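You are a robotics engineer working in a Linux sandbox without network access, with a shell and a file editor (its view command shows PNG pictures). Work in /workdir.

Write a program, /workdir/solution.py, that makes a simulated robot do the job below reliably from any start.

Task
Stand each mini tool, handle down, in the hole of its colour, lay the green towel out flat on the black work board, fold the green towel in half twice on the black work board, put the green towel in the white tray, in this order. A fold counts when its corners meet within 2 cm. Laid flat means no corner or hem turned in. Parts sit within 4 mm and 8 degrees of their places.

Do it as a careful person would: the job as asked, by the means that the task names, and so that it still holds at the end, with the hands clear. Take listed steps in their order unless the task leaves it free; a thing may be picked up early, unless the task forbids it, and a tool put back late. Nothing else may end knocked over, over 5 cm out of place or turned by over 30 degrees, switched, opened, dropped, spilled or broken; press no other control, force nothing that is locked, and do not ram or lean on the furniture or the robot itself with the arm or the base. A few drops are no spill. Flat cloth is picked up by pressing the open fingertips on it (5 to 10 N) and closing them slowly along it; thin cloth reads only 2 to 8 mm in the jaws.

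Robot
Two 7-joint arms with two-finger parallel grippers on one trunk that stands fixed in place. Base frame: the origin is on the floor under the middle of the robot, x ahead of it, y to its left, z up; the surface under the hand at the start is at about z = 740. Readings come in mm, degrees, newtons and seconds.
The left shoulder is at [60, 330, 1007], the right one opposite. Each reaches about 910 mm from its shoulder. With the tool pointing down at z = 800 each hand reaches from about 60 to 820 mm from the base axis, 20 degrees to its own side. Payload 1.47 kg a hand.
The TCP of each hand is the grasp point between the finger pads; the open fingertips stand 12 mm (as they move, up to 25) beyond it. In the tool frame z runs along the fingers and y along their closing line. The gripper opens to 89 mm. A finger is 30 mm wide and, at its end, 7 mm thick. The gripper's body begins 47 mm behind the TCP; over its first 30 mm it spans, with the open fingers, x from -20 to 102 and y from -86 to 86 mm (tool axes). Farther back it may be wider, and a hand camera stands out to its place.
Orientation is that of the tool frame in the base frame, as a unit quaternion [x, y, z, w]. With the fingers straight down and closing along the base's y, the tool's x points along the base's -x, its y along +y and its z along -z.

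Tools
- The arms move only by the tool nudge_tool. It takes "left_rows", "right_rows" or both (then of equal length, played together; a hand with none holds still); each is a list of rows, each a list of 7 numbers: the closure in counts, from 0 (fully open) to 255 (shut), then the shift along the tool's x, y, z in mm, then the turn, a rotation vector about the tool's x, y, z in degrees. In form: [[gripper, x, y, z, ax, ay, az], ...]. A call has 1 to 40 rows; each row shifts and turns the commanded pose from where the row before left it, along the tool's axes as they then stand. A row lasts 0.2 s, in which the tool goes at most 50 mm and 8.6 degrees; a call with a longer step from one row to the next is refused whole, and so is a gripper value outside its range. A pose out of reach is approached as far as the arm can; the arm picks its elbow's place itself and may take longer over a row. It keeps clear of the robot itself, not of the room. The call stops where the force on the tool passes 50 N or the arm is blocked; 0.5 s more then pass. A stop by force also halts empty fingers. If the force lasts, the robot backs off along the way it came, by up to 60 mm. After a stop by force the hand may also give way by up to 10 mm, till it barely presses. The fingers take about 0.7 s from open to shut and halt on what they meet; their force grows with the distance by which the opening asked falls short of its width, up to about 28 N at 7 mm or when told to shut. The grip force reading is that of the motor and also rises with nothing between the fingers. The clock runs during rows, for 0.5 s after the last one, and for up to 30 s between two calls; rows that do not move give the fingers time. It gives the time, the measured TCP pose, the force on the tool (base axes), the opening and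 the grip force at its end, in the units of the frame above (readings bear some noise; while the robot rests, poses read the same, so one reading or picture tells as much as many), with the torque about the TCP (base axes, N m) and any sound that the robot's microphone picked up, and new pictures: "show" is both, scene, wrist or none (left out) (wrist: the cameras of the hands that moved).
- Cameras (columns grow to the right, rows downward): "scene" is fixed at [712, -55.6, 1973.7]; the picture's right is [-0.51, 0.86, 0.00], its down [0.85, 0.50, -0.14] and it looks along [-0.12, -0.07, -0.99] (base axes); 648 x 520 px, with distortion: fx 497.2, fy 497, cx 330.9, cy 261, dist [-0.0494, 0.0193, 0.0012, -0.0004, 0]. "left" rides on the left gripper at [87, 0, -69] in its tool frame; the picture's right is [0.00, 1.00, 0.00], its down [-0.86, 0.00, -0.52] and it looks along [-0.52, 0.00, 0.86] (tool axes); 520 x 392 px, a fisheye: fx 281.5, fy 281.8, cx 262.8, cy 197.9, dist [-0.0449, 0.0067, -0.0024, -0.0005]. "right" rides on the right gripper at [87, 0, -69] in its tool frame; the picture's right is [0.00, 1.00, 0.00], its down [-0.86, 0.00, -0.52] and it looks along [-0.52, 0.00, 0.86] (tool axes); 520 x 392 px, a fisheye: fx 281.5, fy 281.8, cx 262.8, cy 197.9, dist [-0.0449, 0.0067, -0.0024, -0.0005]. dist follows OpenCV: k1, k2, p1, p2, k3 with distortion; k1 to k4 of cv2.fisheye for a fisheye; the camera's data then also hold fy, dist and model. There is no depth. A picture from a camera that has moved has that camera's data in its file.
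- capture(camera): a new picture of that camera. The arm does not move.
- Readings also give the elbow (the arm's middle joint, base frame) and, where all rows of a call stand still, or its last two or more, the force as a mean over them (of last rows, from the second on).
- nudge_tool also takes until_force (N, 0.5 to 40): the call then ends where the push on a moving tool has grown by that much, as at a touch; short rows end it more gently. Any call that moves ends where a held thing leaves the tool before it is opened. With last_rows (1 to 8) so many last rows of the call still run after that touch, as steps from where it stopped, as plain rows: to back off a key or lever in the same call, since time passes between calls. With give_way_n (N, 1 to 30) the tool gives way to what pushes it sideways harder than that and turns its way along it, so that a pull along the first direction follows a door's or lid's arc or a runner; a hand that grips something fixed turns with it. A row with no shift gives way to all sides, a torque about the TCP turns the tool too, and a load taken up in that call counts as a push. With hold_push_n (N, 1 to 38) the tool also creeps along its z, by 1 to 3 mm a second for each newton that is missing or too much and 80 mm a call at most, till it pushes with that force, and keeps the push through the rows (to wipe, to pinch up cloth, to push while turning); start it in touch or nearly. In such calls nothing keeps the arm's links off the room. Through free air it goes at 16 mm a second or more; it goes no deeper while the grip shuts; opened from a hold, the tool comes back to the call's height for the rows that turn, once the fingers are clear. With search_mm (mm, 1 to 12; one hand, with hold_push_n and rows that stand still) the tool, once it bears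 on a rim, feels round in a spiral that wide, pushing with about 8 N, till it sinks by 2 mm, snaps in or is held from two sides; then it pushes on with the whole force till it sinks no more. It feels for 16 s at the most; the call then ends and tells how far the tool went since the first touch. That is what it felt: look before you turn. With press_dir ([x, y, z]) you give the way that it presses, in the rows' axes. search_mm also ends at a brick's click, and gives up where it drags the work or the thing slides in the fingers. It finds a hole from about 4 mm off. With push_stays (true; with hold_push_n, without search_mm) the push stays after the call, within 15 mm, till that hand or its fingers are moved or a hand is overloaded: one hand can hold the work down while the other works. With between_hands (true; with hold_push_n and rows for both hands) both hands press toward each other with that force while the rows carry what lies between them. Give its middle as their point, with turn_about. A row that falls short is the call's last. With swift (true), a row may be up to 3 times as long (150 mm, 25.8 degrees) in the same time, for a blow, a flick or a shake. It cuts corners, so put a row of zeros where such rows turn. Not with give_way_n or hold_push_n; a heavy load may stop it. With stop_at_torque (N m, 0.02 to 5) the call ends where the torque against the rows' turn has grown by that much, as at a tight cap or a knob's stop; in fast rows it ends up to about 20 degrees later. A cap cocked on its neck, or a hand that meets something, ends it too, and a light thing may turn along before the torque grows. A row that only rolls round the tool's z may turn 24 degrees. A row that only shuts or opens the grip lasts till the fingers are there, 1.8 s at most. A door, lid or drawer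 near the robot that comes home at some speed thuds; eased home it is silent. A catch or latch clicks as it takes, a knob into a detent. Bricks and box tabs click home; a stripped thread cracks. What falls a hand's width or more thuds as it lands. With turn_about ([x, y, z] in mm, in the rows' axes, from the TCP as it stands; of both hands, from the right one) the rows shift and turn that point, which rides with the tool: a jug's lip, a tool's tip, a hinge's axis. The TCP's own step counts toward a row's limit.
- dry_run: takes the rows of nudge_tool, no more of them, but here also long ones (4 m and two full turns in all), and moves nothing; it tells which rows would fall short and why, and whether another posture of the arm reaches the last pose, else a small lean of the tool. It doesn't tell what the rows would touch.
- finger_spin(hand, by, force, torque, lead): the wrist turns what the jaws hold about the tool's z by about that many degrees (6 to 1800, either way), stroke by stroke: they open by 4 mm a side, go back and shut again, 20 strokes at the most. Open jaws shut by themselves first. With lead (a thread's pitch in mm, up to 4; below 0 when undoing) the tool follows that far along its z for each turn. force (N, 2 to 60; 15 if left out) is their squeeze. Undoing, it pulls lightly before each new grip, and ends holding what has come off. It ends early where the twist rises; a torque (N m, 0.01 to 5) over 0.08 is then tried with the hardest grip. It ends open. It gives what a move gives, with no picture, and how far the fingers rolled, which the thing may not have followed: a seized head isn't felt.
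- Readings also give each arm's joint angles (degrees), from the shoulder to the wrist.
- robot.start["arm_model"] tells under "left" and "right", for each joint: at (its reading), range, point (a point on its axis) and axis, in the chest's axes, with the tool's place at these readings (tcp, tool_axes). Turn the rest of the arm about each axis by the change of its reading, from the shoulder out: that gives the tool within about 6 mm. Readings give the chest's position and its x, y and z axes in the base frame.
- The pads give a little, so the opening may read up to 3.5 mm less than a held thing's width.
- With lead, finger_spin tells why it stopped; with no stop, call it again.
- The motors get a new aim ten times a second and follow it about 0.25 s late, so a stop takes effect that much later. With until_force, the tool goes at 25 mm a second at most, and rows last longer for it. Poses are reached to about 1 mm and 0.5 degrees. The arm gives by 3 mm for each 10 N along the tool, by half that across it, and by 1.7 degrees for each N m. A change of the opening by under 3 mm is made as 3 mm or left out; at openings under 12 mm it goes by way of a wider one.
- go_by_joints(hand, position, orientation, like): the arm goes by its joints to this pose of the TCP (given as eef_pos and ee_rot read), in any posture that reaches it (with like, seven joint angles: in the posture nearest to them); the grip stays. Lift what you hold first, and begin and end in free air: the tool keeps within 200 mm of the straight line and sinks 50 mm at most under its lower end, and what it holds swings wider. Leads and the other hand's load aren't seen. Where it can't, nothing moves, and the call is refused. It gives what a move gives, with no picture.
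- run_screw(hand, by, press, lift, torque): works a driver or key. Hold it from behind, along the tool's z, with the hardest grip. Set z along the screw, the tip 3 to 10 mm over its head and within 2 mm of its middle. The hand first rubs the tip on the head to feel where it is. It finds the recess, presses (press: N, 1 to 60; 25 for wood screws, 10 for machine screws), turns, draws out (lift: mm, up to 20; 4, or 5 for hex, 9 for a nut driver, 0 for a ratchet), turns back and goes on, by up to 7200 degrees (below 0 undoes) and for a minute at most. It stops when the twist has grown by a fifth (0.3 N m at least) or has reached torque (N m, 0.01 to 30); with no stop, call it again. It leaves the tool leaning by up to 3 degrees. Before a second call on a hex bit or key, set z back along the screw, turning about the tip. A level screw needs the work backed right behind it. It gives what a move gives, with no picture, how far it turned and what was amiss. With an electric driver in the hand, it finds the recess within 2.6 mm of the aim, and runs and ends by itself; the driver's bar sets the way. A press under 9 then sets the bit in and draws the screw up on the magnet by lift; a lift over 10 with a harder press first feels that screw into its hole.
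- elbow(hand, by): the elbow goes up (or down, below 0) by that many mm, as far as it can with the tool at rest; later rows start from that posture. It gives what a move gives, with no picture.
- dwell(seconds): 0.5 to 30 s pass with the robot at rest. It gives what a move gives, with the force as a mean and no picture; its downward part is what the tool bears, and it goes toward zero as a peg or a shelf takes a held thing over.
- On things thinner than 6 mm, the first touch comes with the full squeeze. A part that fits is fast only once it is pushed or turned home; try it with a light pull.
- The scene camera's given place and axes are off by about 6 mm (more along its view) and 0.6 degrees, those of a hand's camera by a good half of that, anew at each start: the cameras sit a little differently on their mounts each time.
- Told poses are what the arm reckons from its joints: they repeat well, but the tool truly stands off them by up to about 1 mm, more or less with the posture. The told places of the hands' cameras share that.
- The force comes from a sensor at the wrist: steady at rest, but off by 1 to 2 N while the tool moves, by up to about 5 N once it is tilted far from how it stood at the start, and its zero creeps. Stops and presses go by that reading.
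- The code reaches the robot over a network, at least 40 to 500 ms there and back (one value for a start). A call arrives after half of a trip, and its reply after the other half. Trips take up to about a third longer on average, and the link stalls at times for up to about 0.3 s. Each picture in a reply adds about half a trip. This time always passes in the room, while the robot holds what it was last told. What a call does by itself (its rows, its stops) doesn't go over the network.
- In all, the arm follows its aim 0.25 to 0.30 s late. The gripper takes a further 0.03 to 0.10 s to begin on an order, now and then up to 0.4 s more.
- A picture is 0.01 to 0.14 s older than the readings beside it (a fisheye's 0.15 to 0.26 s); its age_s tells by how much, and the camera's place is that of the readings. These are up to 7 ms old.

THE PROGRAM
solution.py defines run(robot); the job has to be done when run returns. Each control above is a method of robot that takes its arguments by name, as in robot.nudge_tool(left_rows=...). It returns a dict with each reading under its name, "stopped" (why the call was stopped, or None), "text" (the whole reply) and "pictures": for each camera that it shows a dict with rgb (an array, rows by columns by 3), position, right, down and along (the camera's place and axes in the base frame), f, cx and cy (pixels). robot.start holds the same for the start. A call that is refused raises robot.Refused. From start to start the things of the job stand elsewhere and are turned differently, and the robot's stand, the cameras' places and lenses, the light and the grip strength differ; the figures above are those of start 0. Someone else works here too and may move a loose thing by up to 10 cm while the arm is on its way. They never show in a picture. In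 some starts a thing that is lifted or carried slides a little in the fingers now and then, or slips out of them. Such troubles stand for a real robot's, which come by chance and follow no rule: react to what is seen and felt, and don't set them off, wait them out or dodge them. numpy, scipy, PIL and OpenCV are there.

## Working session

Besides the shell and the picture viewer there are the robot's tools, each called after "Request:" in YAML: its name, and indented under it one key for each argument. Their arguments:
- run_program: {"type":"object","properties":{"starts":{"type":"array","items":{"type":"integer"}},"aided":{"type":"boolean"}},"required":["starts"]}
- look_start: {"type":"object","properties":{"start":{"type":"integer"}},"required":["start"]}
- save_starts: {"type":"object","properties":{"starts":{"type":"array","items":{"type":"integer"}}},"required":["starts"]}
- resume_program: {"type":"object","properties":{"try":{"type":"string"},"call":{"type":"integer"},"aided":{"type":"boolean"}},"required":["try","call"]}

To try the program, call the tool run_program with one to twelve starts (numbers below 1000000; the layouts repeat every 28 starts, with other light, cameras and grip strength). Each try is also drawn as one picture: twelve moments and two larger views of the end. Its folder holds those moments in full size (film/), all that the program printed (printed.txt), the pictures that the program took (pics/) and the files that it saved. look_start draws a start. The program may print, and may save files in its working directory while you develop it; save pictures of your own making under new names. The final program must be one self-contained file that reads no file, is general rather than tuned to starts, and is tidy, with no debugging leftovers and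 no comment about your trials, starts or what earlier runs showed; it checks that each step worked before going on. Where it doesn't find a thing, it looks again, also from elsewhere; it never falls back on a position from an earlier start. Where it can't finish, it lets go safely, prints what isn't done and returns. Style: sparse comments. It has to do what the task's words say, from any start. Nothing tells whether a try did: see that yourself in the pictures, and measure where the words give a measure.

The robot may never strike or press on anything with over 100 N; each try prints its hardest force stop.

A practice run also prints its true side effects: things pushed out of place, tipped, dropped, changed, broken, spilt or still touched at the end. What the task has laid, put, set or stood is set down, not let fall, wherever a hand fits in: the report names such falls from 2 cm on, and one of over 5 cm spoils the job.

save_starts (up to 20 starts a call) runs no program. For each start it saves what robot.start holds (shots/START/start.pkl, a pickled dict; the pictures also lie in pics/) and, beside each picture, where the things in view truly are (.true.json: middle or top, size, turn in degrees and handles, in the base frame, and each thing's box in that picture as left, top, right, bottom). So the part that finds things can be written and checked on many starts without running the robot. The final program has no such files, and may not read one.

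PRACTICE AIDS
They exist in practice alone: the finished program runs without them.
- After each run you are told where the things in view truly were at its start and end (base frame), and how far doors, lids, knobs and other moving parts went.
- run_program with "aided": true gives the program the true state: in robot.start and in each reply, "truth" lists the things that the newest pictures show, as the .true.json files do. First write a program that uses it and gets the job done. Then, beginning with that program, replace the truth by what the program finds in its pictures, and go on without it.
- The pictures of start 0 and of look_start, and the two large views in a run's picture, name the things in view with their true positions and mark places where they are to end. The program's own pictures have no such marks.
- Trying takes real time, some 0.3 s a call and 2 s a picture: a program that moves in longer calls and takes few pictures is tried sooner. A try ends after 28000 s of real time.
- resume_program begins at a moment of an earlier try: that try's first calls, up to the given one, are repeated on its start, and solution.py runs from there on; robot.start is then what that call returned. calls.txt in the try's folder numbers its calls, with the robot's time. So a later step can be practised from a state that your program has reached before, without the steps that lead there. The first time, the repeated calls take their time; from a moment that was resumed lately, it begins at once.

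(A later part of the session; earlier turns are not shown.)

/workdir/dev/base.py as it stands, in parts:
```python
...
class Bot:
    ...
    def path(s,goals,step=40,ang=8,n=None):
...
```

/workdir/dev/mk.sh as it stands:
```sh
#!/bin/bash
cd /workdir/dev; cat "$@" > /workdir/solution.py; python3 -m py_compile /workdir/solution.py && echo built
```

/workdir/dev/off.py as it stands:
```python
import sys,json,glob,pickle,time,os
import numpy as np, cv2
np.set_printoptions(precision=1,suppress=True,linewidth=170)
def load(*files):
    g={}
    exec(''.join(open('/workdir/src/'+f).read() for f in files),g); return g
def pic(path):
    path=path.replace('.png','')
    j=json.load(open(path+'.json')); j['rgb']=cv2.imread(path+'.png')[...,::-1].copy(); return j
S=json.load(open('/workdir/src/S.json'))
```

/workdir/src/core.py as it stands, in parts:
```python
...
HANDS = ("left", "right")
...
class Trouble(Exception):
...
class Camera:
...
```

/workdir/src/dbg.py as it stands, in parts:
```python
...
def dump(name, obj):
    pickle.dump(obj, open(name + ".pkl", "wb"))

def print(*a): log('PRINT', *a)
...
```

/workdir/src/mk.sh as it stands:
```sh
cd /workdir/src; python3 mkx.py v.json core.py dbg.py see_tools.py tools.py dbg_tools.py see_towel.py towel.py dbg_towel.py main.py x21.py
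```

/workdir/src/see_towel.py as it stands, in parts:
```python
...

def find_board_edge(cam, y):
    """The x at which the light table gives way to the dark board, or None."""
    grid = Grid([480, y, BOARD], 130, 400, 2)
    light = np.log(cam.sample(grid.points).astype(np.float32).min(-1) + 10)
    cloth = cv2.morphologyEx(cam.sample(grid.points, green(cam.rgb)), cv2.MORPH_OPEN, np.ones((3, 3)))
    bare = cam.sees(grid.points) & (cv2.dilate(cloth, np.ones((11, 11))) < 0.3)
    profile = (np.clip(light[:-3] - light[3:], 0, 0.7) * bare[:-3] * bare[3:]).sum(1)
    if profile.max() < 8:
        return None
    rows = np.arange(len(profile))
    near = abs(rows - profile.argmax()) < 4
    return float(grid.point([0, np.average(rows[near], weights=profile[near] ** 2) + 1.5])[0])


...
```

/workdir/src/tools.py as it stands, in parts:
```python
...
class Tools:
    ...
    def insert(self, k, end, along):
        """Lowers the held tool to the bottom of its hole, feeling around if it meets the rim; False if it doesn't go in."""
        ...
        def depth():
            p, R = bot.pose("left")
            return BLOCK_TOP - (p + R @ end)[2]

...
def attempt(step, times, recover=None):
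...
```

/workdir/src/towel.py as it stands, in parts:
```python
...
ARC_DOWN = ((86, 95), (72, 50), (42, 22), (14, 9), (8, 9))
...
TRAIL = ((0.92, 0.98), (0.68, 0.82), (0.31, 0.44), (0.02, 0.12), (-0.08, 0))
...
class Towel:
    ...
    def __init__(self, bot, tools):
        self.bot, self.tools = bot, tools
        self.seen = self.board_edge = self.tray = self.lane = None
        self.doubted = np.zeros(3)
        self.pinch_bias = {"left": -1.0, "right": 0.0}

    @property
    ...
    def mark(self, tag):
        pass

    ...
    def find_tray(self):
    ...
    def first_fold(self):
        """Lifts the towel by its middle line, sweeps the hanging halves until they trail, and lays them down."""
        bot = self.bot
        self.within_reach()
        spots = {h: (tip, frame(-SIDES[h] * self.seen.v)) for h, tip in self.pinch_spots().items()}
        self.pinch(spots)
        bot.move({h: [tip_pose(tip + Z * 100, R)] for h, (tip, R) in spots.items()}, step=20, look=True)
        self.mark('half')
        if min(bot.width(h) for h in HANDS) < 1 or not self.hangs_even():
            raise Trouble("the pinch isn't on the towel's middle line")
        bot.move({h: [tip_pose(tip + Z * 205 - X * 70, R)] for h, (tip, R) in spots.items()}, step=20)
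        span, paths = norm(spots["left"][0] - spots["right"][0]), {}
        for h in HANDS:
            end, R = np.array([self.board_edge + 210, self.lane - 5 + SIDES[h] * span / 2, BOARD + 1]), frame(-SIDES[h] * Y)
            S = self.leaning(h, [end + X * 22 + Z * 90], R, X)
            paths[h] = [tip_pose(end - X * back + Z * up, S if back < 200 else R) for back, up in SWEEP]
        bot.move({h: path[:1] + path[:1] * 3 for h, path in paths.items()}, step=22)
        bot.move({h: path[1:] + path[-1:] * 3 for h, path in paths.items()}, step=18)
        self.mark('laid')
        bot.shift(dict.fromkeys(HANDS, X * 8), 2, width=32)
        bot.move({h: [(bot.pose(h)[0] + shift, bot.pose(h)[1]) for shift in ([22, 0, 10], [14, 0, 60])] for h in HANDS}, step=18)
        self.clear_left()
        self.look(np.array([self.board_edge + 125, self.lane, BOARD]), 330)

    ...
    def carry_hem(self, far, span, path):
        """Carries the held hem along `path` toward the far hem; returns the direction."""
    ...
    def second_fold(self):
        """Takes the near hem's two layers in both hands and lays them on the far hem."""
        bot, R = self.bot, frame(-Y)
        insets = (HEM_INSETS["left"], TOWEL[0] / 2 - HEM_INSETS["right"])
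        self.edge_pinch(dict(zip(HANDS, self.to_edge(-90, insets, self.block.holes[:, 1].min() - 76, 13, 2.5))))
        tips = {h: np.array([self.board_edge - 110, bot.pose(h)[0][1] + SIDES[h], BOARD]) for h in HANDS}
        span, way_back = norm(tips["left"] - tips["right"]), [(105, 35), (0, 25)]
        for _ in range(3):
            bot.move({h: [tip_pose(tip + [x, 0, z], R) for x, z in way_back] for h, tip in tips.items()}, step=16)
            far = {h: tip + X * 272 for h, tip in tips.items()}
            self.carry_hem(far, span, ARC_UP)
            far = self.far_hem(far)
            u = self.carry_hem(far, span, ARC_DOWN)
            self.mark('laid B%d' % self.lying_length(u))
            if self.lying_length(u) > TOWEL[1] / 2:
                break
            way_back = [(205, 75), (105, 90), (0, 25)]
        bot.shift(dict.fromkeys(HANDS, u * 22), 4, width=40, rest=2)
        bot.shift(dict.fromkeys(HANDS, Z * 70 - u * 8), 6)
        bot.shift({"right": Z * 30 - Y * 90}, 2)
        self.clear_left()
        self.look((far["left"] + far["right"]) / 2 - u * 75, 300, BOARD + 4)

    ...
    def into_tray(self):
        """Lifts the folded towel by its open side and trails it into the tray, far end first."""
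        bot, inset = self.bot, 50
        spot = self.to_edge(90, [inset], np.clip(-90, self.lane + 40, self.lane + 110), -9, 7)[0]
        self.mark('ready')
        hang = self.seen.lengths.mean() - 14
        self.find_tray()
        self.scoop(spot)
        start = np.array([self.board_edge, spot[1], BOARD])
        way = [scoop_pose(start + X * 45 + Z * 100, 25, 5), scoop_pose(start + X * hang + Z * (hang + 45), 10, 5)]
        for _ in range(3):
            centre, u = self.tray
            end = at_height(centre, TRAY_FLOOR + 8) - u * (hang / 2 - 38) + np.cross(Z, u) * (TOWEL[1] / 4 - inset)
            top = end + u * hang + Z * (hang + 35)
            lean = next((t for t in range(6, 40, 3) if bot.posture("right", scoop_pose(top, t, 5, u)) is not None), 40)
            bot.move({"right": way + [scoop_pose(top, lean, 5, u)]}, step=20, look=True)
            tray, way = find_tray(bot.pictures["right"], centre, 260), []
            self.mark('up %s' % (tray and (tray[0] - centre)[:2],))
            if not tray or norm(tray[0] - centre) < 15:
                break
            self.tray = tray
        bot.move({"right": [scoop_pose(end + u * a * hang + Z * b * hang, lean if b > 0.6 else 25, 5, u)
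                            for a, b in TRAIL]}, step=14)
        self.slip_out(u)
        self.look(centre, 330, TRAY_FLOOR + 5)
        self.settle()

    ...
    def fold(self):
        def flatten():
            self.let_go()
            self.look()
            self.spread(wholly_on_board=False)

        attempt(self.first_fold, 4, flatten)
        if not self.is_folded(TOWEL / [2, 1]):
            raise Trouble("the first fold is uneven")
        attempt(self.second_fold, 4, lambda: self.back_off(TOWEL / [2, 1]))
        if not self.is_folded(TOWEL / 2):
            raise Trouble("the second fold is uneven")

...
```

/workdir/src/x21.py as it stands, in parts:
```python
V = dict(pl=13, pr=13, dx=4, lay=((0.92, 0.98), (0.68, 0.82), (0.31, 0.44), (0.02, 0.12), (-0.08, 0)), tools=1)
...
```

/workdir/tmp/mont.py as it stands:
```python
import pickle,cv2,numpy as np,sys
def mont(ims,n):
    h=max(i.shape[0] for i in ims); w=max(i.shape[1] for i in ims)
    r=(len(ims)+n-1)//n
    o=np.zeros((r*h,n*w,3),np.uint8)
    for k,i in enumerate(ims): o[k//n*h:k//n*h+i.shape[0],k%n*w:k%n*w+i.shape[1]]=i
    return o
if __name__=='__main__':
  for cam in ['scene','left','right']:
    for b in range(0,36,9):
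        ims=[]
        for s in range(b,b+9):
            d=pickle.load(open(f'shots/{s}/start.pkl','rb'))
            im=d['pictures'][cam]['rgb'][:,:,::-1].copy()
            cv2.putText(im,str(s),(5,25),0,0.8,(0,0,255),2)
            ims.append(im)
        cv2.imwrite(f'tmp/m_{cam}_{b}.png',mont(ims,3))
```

```bash
cd /workdir; cat src/core.py; cat src/dbg.py; cat dev/stages.py dev/sheet.py
```

```text
import copy
import itertools
import math

import cv2
import numpy as np
from scipy.optimize import least_squares
from scipy.spatial.transform import Rotation

X, Y, Z = np.eye(3)
HANDS = ("left", "right")
FULL_OPEN = 88.7
CAMERA, CAMERA_TILT = np.array([87.0, 0, -69]), 31
UPRIGHT = (0, 10, 0, 90, 0, 80)
CRUISE = 990
ELBOW_BEND = 44  # a straighter elbow can tip over to its other side


class Trouble(Exception):
    pass


def unit(v):
    v = np.asarray(v, float)
    return v / (np.linalg.norm(v) + 1e-12)


def norm(v):
    return float(np.linalg.norm(v))


def flat(v):
    return np.array([v[0], v[1], 0.0])


def at_height(p, z):
    return np.array([p[0], p[1], float(z)])


def heading(v):
    return math.degrees(math.atan2(v[1], v[0]))


def turn(axis, degrees):
    x, y, z = unit(axis)
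    k = np.array([[0, -z, y], [z, 0, -x], [-y, x, 0]])
    t = math.radians(degrees)
    return np.eye(3) + math.sin(t) * k + (1 - math.cos(t)) * k @ k


def rotvec(R):
    return Rotation.from_matrix(R).as_rotvec()


def frame(camera_side, fingers=-Z):
    """Tool orientation with the fingers along `fingers` and the camera toward `camera_side`."""
    z = unit(fingers)
    x = unit(camera_side - z * (camera_side @ z))
    return np.column_stack([x, np.cross(z, x), z])


def finger_reach(width):
    return float(np.interp(width, [0, 12, 26, 37, 54, 72.5, 88.8], [24.8, 25.3, 25.2, 24.3, 22.3, 18.6, 12.3]))


def between(a, b, step, degrees):
    return max(1, math.ceil(norm(b[0] - a[0]) / step), math.ceil(math.degrees(norm(rotvec(a[1].T @ b[1]))) / degrees))


def blend(a, b, n):
    w = rotvec(a[1].T @ b[1])
    return [(a[0] + (b[0] - a[0]) * k / n, a[1] @ Rotation.from_rotvec(w * k / n).as_matrix()) for k in range(1, n + 1)]


class Camera:
    def __init__(self, picture, opening=None):
        self.opening = opening
        self.rgb = np.ascontiguousarray(picture["rgb"], dtype=np.uint8)
        self.pos = np.array(picture["position"], float)
        axes = np.array([picture["right"], picture["down"], picture["along"]], float).T
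        self.R = Rotation.from_matrix(axes).as_matrix()
        self.f = np.array([picture["f"], picture.get("fy", picture["f"])], float)
        self.c = np.array([picture["cx"], picture["cy"]], float)
        self.k = np.array(picture.get("dist", np.zeros(5)), float)
        self.fisheye = picture.get("model") == "fisheye"

    def corrected(self, error):
        """This camera shifted (mm) and turned (degrees) along its own axes."""
        other = copy.copy(self)
        other.pos = self.pos + self.R @ error[:3]
        other.R = self.R @ Rotation.from_rotvec(error[3:], degrees=True).as_matrix()
        return other

    def project(self, points):
        points = np.asarray(points, float)
        q = (points.reshape(-1, 3) - self.pos) @ self.R
        k = self.k
        if self.fisheye:
            r = np.hypot(q[:, 0], q[:, 1]) + 1e-9
            t = np.minimum(np.arctan2(r, q[:, 2]), 1.5)
            t2 = t * t
            uv = q[:, :2] * (t * (1 + t2 * (k[0] + t2 * (k[1] + t2 * (k[2] + t2 * k[3])))) / r)[:, None]
        else:
            x, y = np.clip(q[:, :2] / np.maximum(q[:, 2:], 1), -2, 2).T
            r = x * x + y * y
            g = 1 + r * (k[0] + r * (k[1] + r * k[4]))
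            uv = np.column_stack([x * g + 2 * k[2] * x * y + k[3] * (r + 2 * x * x),
                                  y * g + k[2] * (r + 2 * y * y) + 2 * k[3] * x * y])
        return (uv * self.f + self.c).reshape(points.shape[:-1] + (2,))

    def rays(self, pixels):
        K = np.array([[self.f[0], 0, self.c[0]], [0, self.f[1], self.c[1]], [0, 0, 1]])
        undo = cv2.fisheye.undistortPoints if self.fisheye else cv2.undistortPoints
        xy = undo(np.asarray(pixels, float).reshape(-1, 1, 2), K, self.k).reshape(-1, 2)
        d = np.column_stack([xy, np.ones(len(xy))]) @ self.R.T
        return d / np.linalg.norm(d, axis=1, keepdims=True)

    def on_level(self, pixels, z):
        d = self.rays(pixels)
        return self.pos + d * ((z - self.pos[2]) / np.minimum(d[:, 2], -1e-3))[:, None]

    def sees(self, points):
        """Whether the points fall in the picture and clear of the camera's own gripper."""
        uv = self.project(points)
        inside = ((uv > 2) & (uv < np.array(self.rgb.shape[1::-1]) - 3)).all(-1)
        if self.opening is None:
            return inside
        across, down = np.moveaxis((uv - self.c) / self.f, -1, 0)
        gap = (abs(across) < self.opening / 290 - 0.03) & (down < 0.5)
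        tips = 0.14 + np.clip(1.3 * abs(abs(across) - 0.45) - 0.05, 0, 0.25) if self.opening > 80 else 0.08
        return inside & (np.hypot(across, down) < 0.97) & (gap | (down < tips))

    def sample(self, points, image=None):
        uv = self.project(points).astype(np.float32)
        return cv2.remap(self.rgb if image is None else image, uv[..., 0], uv[..., 1], cv2.INTER_LINEAR)


class Grid:
    """Points of a level patch: rows run along `u`, columns to its left."""

    def __init__(self, centre, half_u, half_v, step, u=X):
        self.u, self.v, self.step = unit(flat(u)), unit(np.cross(Z, u)), step
        self.origin = np.asarray(centre, float) - self.u * half_u - self.v * half_v
        rows, cols = np.mgrid[:int(2 * half_u / step) + 1, :int(2 * half_v / step) + 1]
        self.points = self.point(np.stack([cols, rows], -1))

    def point(self, cell):
        cell = np.asarray(cell, float) * self.step
        return self.origin + cell[..., 1:] * self.u + cell[..., :1] * self.v


class Arm:
    def __init__(self, start, hand):
        m = start["arm_model"][hand]
        chest, axes = np.array(start["chest position"], float), np.array(start["chest axes"], float)
        self.home, self.limits = np.array(m["at"], float), np.array(m["range"], float) + [5, -5]
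        self.limits[3, 0] = ELBOW_BEND
        self.points = np.array(m["point"]) @ axes + chest
        self.axes = np.array([unit(a) for a in np.array(m["axis"]) @ axes])
        self.tcp = np.array(m["tcp"]) @ axes + chest
        self.R = Rotation.from_matrix((np.array(m["tool_axes"]) @ axes).T).as_matrix()
        self.shoulder = self.points[0]

    def forward(self, q):
        R, t = np.eye(3), np.zeros(3)
        points, axes = np.zeros((7, 3)), np.zeros((7, 3))
        for i in range(7):
            points[i], axes[i] = R @ self.points[i] + t, R @ self.axes[i]
            S = turn(axes[i], q[i] - self.home[i])
            R, t = S @ R, S @ (t - points[i]) + points[i]
        return R @ self.tcp + t, R @ self.R, points, axes

    def solve(self, q, p, R, rounds=12):
        q = np.array(q, float)
        for _ in range(rounds):
            p0, R0, points, axes = self.forward(q)
            error = np.r_[p - p0, 200 * rotvec(R @ R0.T)]
            if norm(error) < 0.5:
                break
            J = np.r_[np.cross(axes, p0 - points).T, 200 * axes.T]
            for _ in range(3):
                d = np.degrees(J.T @ np.linalg.solve(J @ J.T + 100 * np.eye(6), error))
                stuck = ((q + d < self.limits[:, 0]) & (d < 0)) | ((q + d > self.limits[:, 1]) & (d > 0))
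                if not stuck.any():
                    break
                J[:, stuck] = 0
            q = np.clip(q + d * min(1, 15 / (abs(d).max() + 1e-9)), self.limits[:, 0], self.limits[:, 1])
        return q, norm(error)

    def follow(self, q, poses):
        """Joint angles along straight moves through `poses`, and the largest miss."""
        trace, miss, last = [np.array(q, float)], 0.0, self.forward(q)[:2]
        for pose in poses:
            for p, R in blend(last, pose, between(last, pose, 40, 10)):
                q, error = self.solve(trace[-1], p, R)
                trace.append(q)
                miss = max(miss, error)
            last = pose
        return np.array(trace), miss


class Robot:
    def __init__(self, robot):
        self.api, self.state, self.pictures = robot, robot.start, {}
        self.arms = {h: Arm(robot.start, h) for h in HANDS}
        self.asked = {h: self.width(h) for h in HANDS}
        self.mount_error = {name: np.zeros(6) for name in (*HANDS, "scene")}
        self.note(robot.start)

    def note(self, reply):
        if "left_eef_pos" in reply:
            self.state = reply
        for name, picture in (reply.get("pictures") or {}).items():
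            cam = Camera(picture, self.width(name) if name in HANDS else None)
            self.pictures[name] = cam.corrected(self.mount_error[name])
        return reply

    def pose(self, h):
        return np.array(self.state[h + "_eef_pos"], float), Rotation.from_quat(self.state[h + "_ee_rot"]).as_matrix()

    def joints(self, h):
        return np.array(self.state[h + "_joint angles"], float)

    def width(self, h):
        return float(self.state[h + "_gripper_width"])

    def force(self, h):
        return np.array(self.state[h + "_contact_force"], float)

    def look(self, camera):
        self.note(self.api.capture(camera=camera))
        return self.pictures[camera]

    @staticmethod
    def row(width, shift=(0, 0, 0), spin=(0, 0, 0)):
        return [float(np.clip(255 * (1 - width / FULL_OPEN), 0, 255)), *map(float, shift), *map(float, spin)]

    def play(self, rows, show="none", **options):
        try:
            return self.note(self.api.nudge_tool(**{h + "_rows": r for h, r in rows.items()}, show=show, **options))
        except self.api.Refused as refusal:
            raise Trouble(f"a move was refused: {refusal}")

    def go(self, goals, step=45, degrees=8, width=None, look=False, **options):
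        """Straight moves through each hand's poses; returns why it stopped early, or None."""
        self.asked.update(width or {})
        last = {h: self.pose(h) for h in goals}
        path = {h: [] for h in goals}
        for poses in zip(*goals.values()):
            n = max(between(last[h], pose, step, degrees) for h, pose in zip(goals, poses))
            for h, pose in zip(goals, poses):
                path[h] += blend(last[h], pose, n)
                last[h] = pose
        if look:
            path = {h: poses + poses[-1:] * 3 for h, poses in path.items()}
        total = len(next(iter(path.values())))
        for first in range(0, total, 40):
            rows = {}
            for h in goals:
                poses = [self.pose(h)] + path[h][first:first + 40]
                rows[h] = [self.row(self.asked[h], R.T @ (q - p), np.degrees(rotvec(R.T @ S)))
                           for (p, R), (q, S) in zip(poses, poses[1:])]
            reply = self.play(rows, "wrist" if look and first + 40 >= total else "none", **options)
            if reply["stopped"]:
                return reply["stopped"]
            if any(norm(self.pose(h)[0] - path[h][:first + 40][-1][0]) > 12 for h in goals):
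                return "fell short"
        return None

    def move(self, goals, **options):
        why = self.go(goals, **options)
        if why:
            raise Trouble("a move ended early: " + why)

    def shift(self, shifts, n=1, width=None, rest=0, show="none", **options):
        """Shifts from the commanded pose in `n` rows, easing the grip to `width` on the way."""
        rows = {}
        for h, shift in shifts.items():
            begin, end = self.asked[h], self.asked[h] if width is None else width
            step = self.pose(h)[1].T @ shift / n
            rows[h] = [self.row(begin + (end - begin) * (k + 1) / n, step) for k in range(n)] + [self.row(end)] * rest
            self.asked[h] = end
        return self.play(rows, show, **options)

    def posture(self, h, pose, seed=UPRIGHT):
        """Joint angles near `seed` that reach the pose, or None."""
        arm, found = self.arms[h], []
        for roll in (-120, 0, 120):
            trace, miss = arm.follow([*seed, roll], [pose])
            if miss < 1:
                found.append(trace[-1])
        return min(found, key=lambda q: abs(q[2] - seed[2]) + abs(q[4] - seed[4]) + abs(q[6]), default=None)

    def fly(self, h, pose, seed=UPRIGHT, width=None, look=True):
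        """Goes to a pose high above the work, by the joints if a straight move would end in a poor posture."""
        q = self.posture(h, pose, seed)
        if q is None:
            raise Trouble("a pose is out of reach")
        trace, miss = self.arms[h].follow(self.joints(h), [pose])
        if miss > 1 or abs(trace[-1] - q).max() > 35:
            p, R = self.pose(h)
            if p[2] < CRUISE:
                self.go({h: [(at_height(p, CRUISE), R)]})
            try:
                self.note(self.api.go_by_joints(hand=h, position=[float(c) for c in pose[0]], like=[float(a) for a in q],
                                                orientation=Rotation.from_matrix(pose[1]).as_quat().tolist()))
            except self.api.Refused:
                print("No way by the joints; going straight.")
        self.move({h: [pose]}, width=width and {h: width}, look=look)
        return self.pictures.get(h)

    def viewpoint(self, h, target, height, side, above_centre=15):
        """A pose that shows `target` from as nearly overhead as the arm allows, the camera toward `side`."""
        back = unit(flat(self.arms[h].shoulder - target))
        for distance in range(0, 500, 30):
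            eye = target + Z * height + back * distance
            R = frame(side, target - eye) @ turn(Y, CAMERA_TILT - above_centre)
            if self.posture(h, (eye - R @ CAMERA - back * 15, R)) is not None:
                return eye - R @ CAMERA, R
        raise Trouble("a place is out of sight")


import os, pickle, time, builtins
np.set_printoptions(precision=1, suppress=True, linewidth=170)
TRUTH = {}
START = int(os.getcwd().split('start')[-1].split('_')[0]) if 'start' in os.getcwd() else -1
def log(*a):
    with open('log.txt', 'a') as f: builtins.print(*a, file=f)
_note = Robot.note
def _note2(self, reply):
    for t in reply.get("truth") or []:
        if "centre" in t:
            old = TRUTH.get(t["name"]); TRUTH[t["name"]] = t
            if old and any(w in t["name"] for w in ('mini', 'block', 'tray')) and "left_eef_pos" in reply:
                d = np.array(t["centre"]) - old["centre"]
                if norm(d) > 4 and abs(d[2]) < 10 and t["centre"][2] < 775: log('   MOVED', t["name"], d, 't', reply['t'], 'hand', np.array(reply["left_eef_pos"]) - t["centre"])
    if reply.get("stopped") and 'changed by as' not in reply["stopped"]: log("   stopped:", reply["stopped"][:90])
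    for l in reply.get("text", "").split("\n"):
        if any(w in l for w in ("out of reach", "sound", "heard", "clear of", "thud")): log("   TEXT t", reply.get("t"), l[:170])
    return _note(self, reply)
Robot.note = _note2
def tc():
    return np.array(TRUTH["green towel"]["own_corners"], float) if "green towel" in TRUTH else np.zeros((4, 3))
def ptc(bot, tag):
    log(tag, "t", bot.state["t"], "true", tc().astype(int).tolist())
def sh(bot, tag, hands=HANDS):
    log(tag, " | ".join("%s p%s F%s w%.1f g%.0f" % (h[0], bot.pose(h)[0], bot.force(h), bot.width(h), bot.state[h + "_grasp_force"]) for h in hands))
def dump(name, obj):
    pickle.dump(obj, open(name + ".pkl", "wb"))

def print(*a): log('PRINT', *a)
def wrap(cls, name, after=None, before=None):
    f = getattr(cls, name)
    def g(self, *a, **k):
        if before: before(self, *a, **k)
        r = f(self, *a, **k)
        if after: after(self, r, *a, **k)
        return r
    setattr(cls, name, g)
T0 = time.time()

_go = Robot.go
def _go2(s, goals, **k):
    why = _go(s, goals, **k)
    if why == 'fell short': log('SHORT', {h: (g[-1][0], s.pose(h)[0], s.joints(h)) for h, g in goals.items()}, s.state['text'][:400])
    return why
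Robot.go = _go2
# top views of the last N right-camera looks of several runs
import sys,glob,os
sys.path.insert(0,'/workdir/dev')
from off import *
g=load('core.py','see_tools.py','tools.py','see_towel.py','towel.py'); globals().update(g)
rows=[]; N=int(sys.argv[1])
for r in sys.argv[2:]:
    run=glob.glob('/workdir/runs/%s_start%s'%tuple(r.split(':')))[0]+'/pics/'
    ims=[]
    for f in sorted(glob.glob(run+'*_right.png'))[::-1]:
        if os.path.exists(f.replace('_right','_left')): continue
        cam=Camera(pic(f),88.7)
        if cam.pos[2]<1000: continue
        s=find_towel(cam,cam.on_level([[260,140]],BOARD)[0],250)
        if not s or not s.whole or norm(flat(s.centre-cam.on_level([[260,140]],BOARD)[0]))>90: continue
        im=cam.sample(Grid(at_height(s.centre,BOARD+4),150,135,1.15).points)[::-1,::-1,::-1].copy()
        im=cv2.convertScaleAbs(im,alpha=1.35,beta=-10)
        cv2.putText(im,r[-3:]+' '+f[-13:-10],(5,20),0,.6,(0,0,255),2); ims.append(im)
        if len(ims)==N: break
    rows.append(np.hstack(ims[::-1]))
cv2.imwrite('/workdir/tmp/s.png',np.vstack(rows))
import sys,glob,cv2,os
sys.path.insert(0,'/workdir/tmp')
from mont import mont
run=glob.glob('/workdir/runs/'+sys.argv[1]+'*')[0]
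pats=sys.argv[2].split(',') if len(sys.argv)>2 else ['*']
fs=[]
for p in pats:
    if '-' in p:
        a,b=p.split('-'); fs+=[f for f in sorted(glob.glob(run+'/pics/*.png')) if int(a)<=int(os.path.basename(f).split('_')[0])<=int(b)]
    else: fs+=sorted(glob.glob(run+'/pics/'+p+'*.png'))
ims=[]
sc=float(sys.argv[4]) if len(sys.argv)>4 else 1
for f in fs:
    im=cv2.imread(f)
    if 'scene' in f: im=cv2.resize(im,(489,392),interpolation=cv2.INTER_AREA)
    im=cv2.resize(im,None,fx=sc,fy=sc,interpolation=cv2.INTER_AREA if sc<1 else cv2.INTER_CUBIC)
    cv2.putText(im,os.path.basename(f)[:-4],(5,20),0,.6,(0,0,255),2); ims.append(im)
cv2.imwrite('/workdir/tmp/s.png',mont(ims,int(sys.argv[3]) if len(sys.argv)>3 else 3))
```

```bash
cd /workdir/src; cp towel.py towel_v7.py; cp see_towel.py see_towel_v3.py
python3 - <<'E'
s=open('see_towel.py').read()
s=s.replace('''def find_board_edge(cam, y):''','''def is_doubled(cam):
    """Whether the pinched cloth shows a dent, deeper in colour, between two ridges."""
    _, g, b = np.moveaxis(cv2.GaussianBlur(cam.rgb.astype(np.float32), (0, 0), 1.2), -1, 0)
    depth, (x, y) = (g - b) / (g + b + 10), cam.c.astype(int)
    lying = np.median(depth[y - 110:y - 30, np.r_[x - 150:x - 100, x + 100:x + 150]])
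    hanging = np.percentile(depth[y - 60:y - 10, x - 40:x + 40], 20)
    return (depth[y - 25:y + 15, x - 30:x + 30] > (lying + hanging) / 2).sum(1).mean() > 18


def find_board_edge(cam, y):''')
open('see_towel.py','w').write(s)
s=open('towel.py').read()
s=s.replace('''        self.pinch_bias = {"left": -1.0, "right": 0.0}
''','''        self.pinch_bias, self.doubled = {"left": -1.0, "right": 0.0}, 0
''')
s=s.replace('''            raise Trouble("the pinch isn't on the towel's middle line")
''','''            raise Trouble("the pinch isn't on the towel's middle line")
        if self.doubled < 2 and any(is_doubled(bot.pictures[h]) for h in HANDS):
            self.doubled += 1
            raise Trouble("the pinch holds a double ridge")
''')
s=s.replace("attempt(self.first_fold, 4, flatten)","attempt(self.first_fold, 6, flatten)")
open('towel.py','w').write(s)
E
cd ..; cat > dev/ridge5.py <<'E'
import sys,pickle
sys.path.insert(0,'/workdir/dev')
from off import *
g=load('core.py','see_tools.py','see_towel.py'); globals().update(g)
L=pickle.load(open('/workdir/tmp/half.pkl','rb'))
name=lambda f:'%s:%s%s'%(f.split('/')[3][1:3],f.split('/')[3][-3:],'l' if 'left' in f else 'r')
print(len(L),[name(f) for f in L if is_doubled(Camera(pic(f),2))])
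E
python3 dev/ridge5.py; grep -n "def attempt" -A16 src/tools.py; for r in 058 057 056 055 054 053; do ls -d runs/${r}_* | tr '\n' ' '; echo; done; grep -h "tray \[" runs/053_*/log.txt | sort | uniq | head -20
```

```text
218 ['45:254r', '45:261l', '45:261r', '45:262l', '45:264l', '48:286l', '48:298l', '48:301l', '49:303l', '49:306r', '49:307l', '49:311l', '50:329l', '50:329r', '53:340r', '58:361r', '62:381r', '62:385r', '62:387r']
364:def attempt(step, times, recover=None):
365-    for left in reversed(range(times)):
366-        try:
367-            return step()
368-        except Trouble as trouble:
369-            if not left:
370-                raise
371-            print("Trying again:", trouble)
372-            if recover:
373-                recover()
runs/058_start356 runs/058_start357 runs/058_start358 runs/058_start359 runs/058_start360 runs/058_start361 runs/058_start362 runs/058_start363 runs/058_start364 runs/058_start365 runs/058_start366 runs/058_start367 
runs/057_start313 runs/057_start346 runs/057_start352 
runs/056_start305 runs/056_start306 runs/056_start346 runs/056_start352 
runs/055_start306 runs/055_start346 runs/055_start349 runs/055_start352 runs/055_start353 runs/055_start354 
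runs/054_start344 runs/054_start345 runs/054_start346 runs/054_start347 runs/054_start348 runs/054_start349 runs/054_start350 runs/054_start351 runs/054_start352 runs/054_start353 runs/054_start354 runs/054_start355 
runs/053_start332 runs/053_start333 runs/053_start334 runs/053_start335 runs/053_start336 runs/053_start337 runs/053_start338 runs/053_start339 runs/053_start340 runs/053_start341 runs/053_start342 runs/053_start343 
  tray [ 623.2 -459.3] 0 true [625.0, -460.0, 764.0] edge 444.01482621485553
  tray [ 623.2 -459.3] 0 true [625.0, -460.0, 764.0] edge 444.02888513426586
  tray [ 623.4 -457.4] 0 true [625.0, -460.0, 764.0] edge 444.62134339849683
  tray [ 623.5 -459.1] 0 true [625.0, -460.0, 764.0] edge 444.5766708944393
  tray [ 623.5 -459.1] 0 true [625.0, -460.0, 764.0] edge 444.8474602286009
  tray [ 623.5 -459.1] 0 true [625.0, -460.0, 764.0] edge 445.03530754345684
  tray [ 625.1 -407.5] 0 true [625.0, -410.0, 764.0] edge 445.1671142067431
  tray [ 625.1 -409.5] 0 true [625.0, -410.0, 764.0] edge 444.5485082936303
  tray [ 625.3 -406.9] 0 true [625.0, -410.0, 764.0] edge 444.82518841323815
  tray [ 625.3 -408.9] 0 true [625.0, -410.0, 764.0] edge 444.8839795835969
  tray [ 625.3 -559.3] 0 true [625.0, -560.0, 764.0] edge 444.6967056068687
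  tray [ 625.3 -559.3] 0 true [625.0, -560.0, 764.0] edge 445.1634419369523
  tray [ 625.4 -457.4] 0 true [625.0, -460.0, 764.0] edge 444.90751546196634
  tray [ 625.6 -457.5] 0 true [625.0, -460.0, 764.0] edge 446.5367058459562
  tray [ 625.6 -459.5] 0 true [625.0, -460.0, 764.0] edge 444.834216001952
  tray [ 625.7 -458.8] 0 true [625.0, -460.0, 764.0] edge 445.46270464111615
  tray [ 625.7 -458.8] 0 true [625.0, -460.0, 764.0] edge 446.24454184574313
  tray [ 625.8 -457.3] 0 true [625.0, -460.0, 764.0] edge 445.638861869895
  tray [ 625.8 -457.3] 0 true [625.0, -460.0, 764.0] edge 445.7068986555371
  tray [ 626.3 -359.4] 0 true [625.0, -360.0, 764.0] edge 445.69505048125916
```

```bash
cd /workdir; python3 dev/ridge4.py 0 30 | head -1
```

```text
0 *62:387r=34 *49:306r=34 *53:340r=34 48:301l=28 48:286l=28 48:298l=28 *62:381r=27 45:261l=26 *58:361r=26 *45:261r=25 45:264l=25 50:329l=24 *50:329r=23 *45:254r=23 49:307l=22 *62:385r=21 45:262l=20 49:311l=19 49:303l=19 62:387l=18 61:373l=17 48:293l=17 50:330l=16 61:375l=13 45:259r=13 45:259r=13 | median 2
```

View /workdir/tmp/s.png

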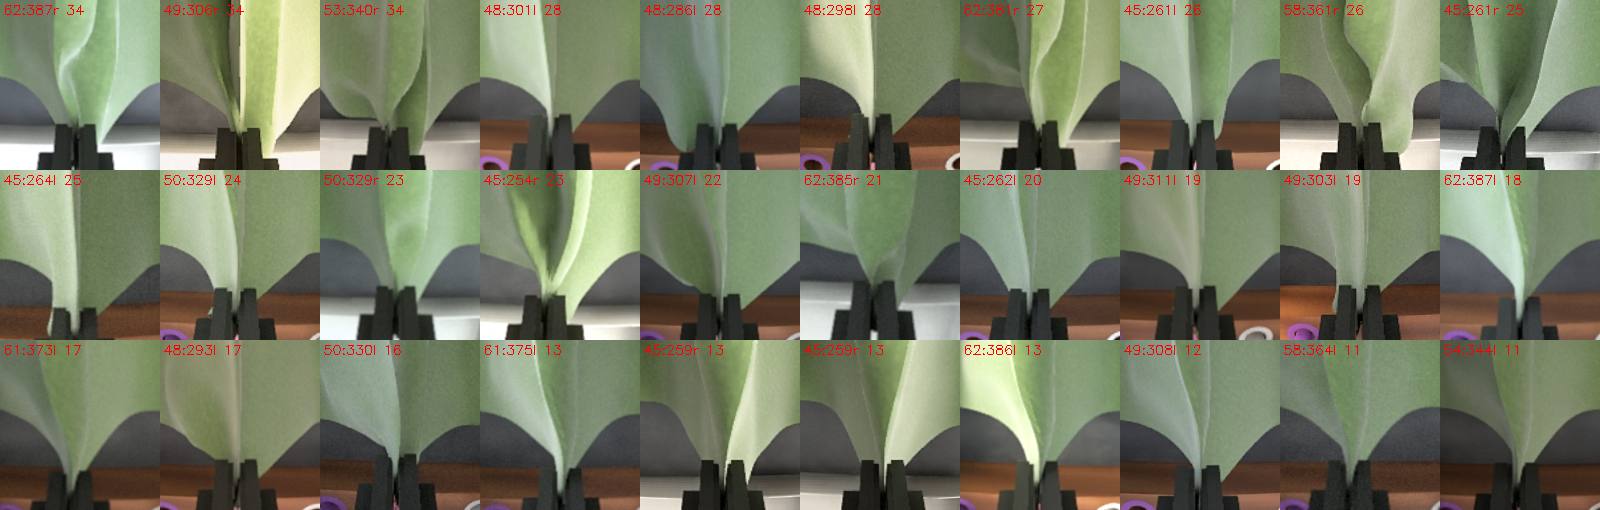

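```bash
cd /workdir/src; python3 - <<'E'
s=open('towel.py').read()
s=s.replace('any(is_doubled(bot.pictures[h]) for h in HANDS)','is_doubled(bot.pictures["right"])')
open('towel.py','w').write(s)
open('towel_v8.py','w').write(s)
s=s.replace('.min() - 76, 13, 2.5)',".min() - V['gap'], 13, 2.5)")
s=s.replace('u = self.carry_hem(far, span, ARC_DOWN)',"u = self.carry_hem(far, span, ARC_DOWN if V['arc'] else ((86, 95), (72, 50), (43, 22), (16, 9), (11, 9)))")
s=s.replace('top = end + u * hang + Z * (hang + 35)',"top = end + u * hang + Z * (hang + V['top'])")
s=s.replace('''                            for a, b in TRAIL]}, step=14)
''','''                            for a, b in TRAIL]}, step=14, look=True)
        self.mark('ready')
''')
s=s.replace('''            tray, way = find_tray(bot.pictures["right"], centre, 260), []
''','''            tray, way = find_tray(bot.pictures["right"], centre, 260), []
            self.mark('ready')
''')
open('towel.py','w').write(s)
import json
starts=[404,406,408,418,432,434,436,446,460,462,464,474]
print([s%28 for s in starts])
combos=[(62,0,35),(76,1,35),(62,1,55),(76,0,55),(76,0,35),(62,0,55),(76,1,55),(62,1,35),(76,1,55),(62,1,35),(76,0,35),(62,0,55)]
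json.dump({s:dict(tools=0,gap=g,arc=a,top=t) for s,(g,a,t) in zip(starts,combos)},open('v.json','w'))
E
sh mk.sh
```

```text
[12, 14, 16, 26, 12, 14, 16, 26, 12, 14, 16, 26]
built [404, 406, 408, 418, 432, 434, 436, 446, 460, 462, 464, 474]
```

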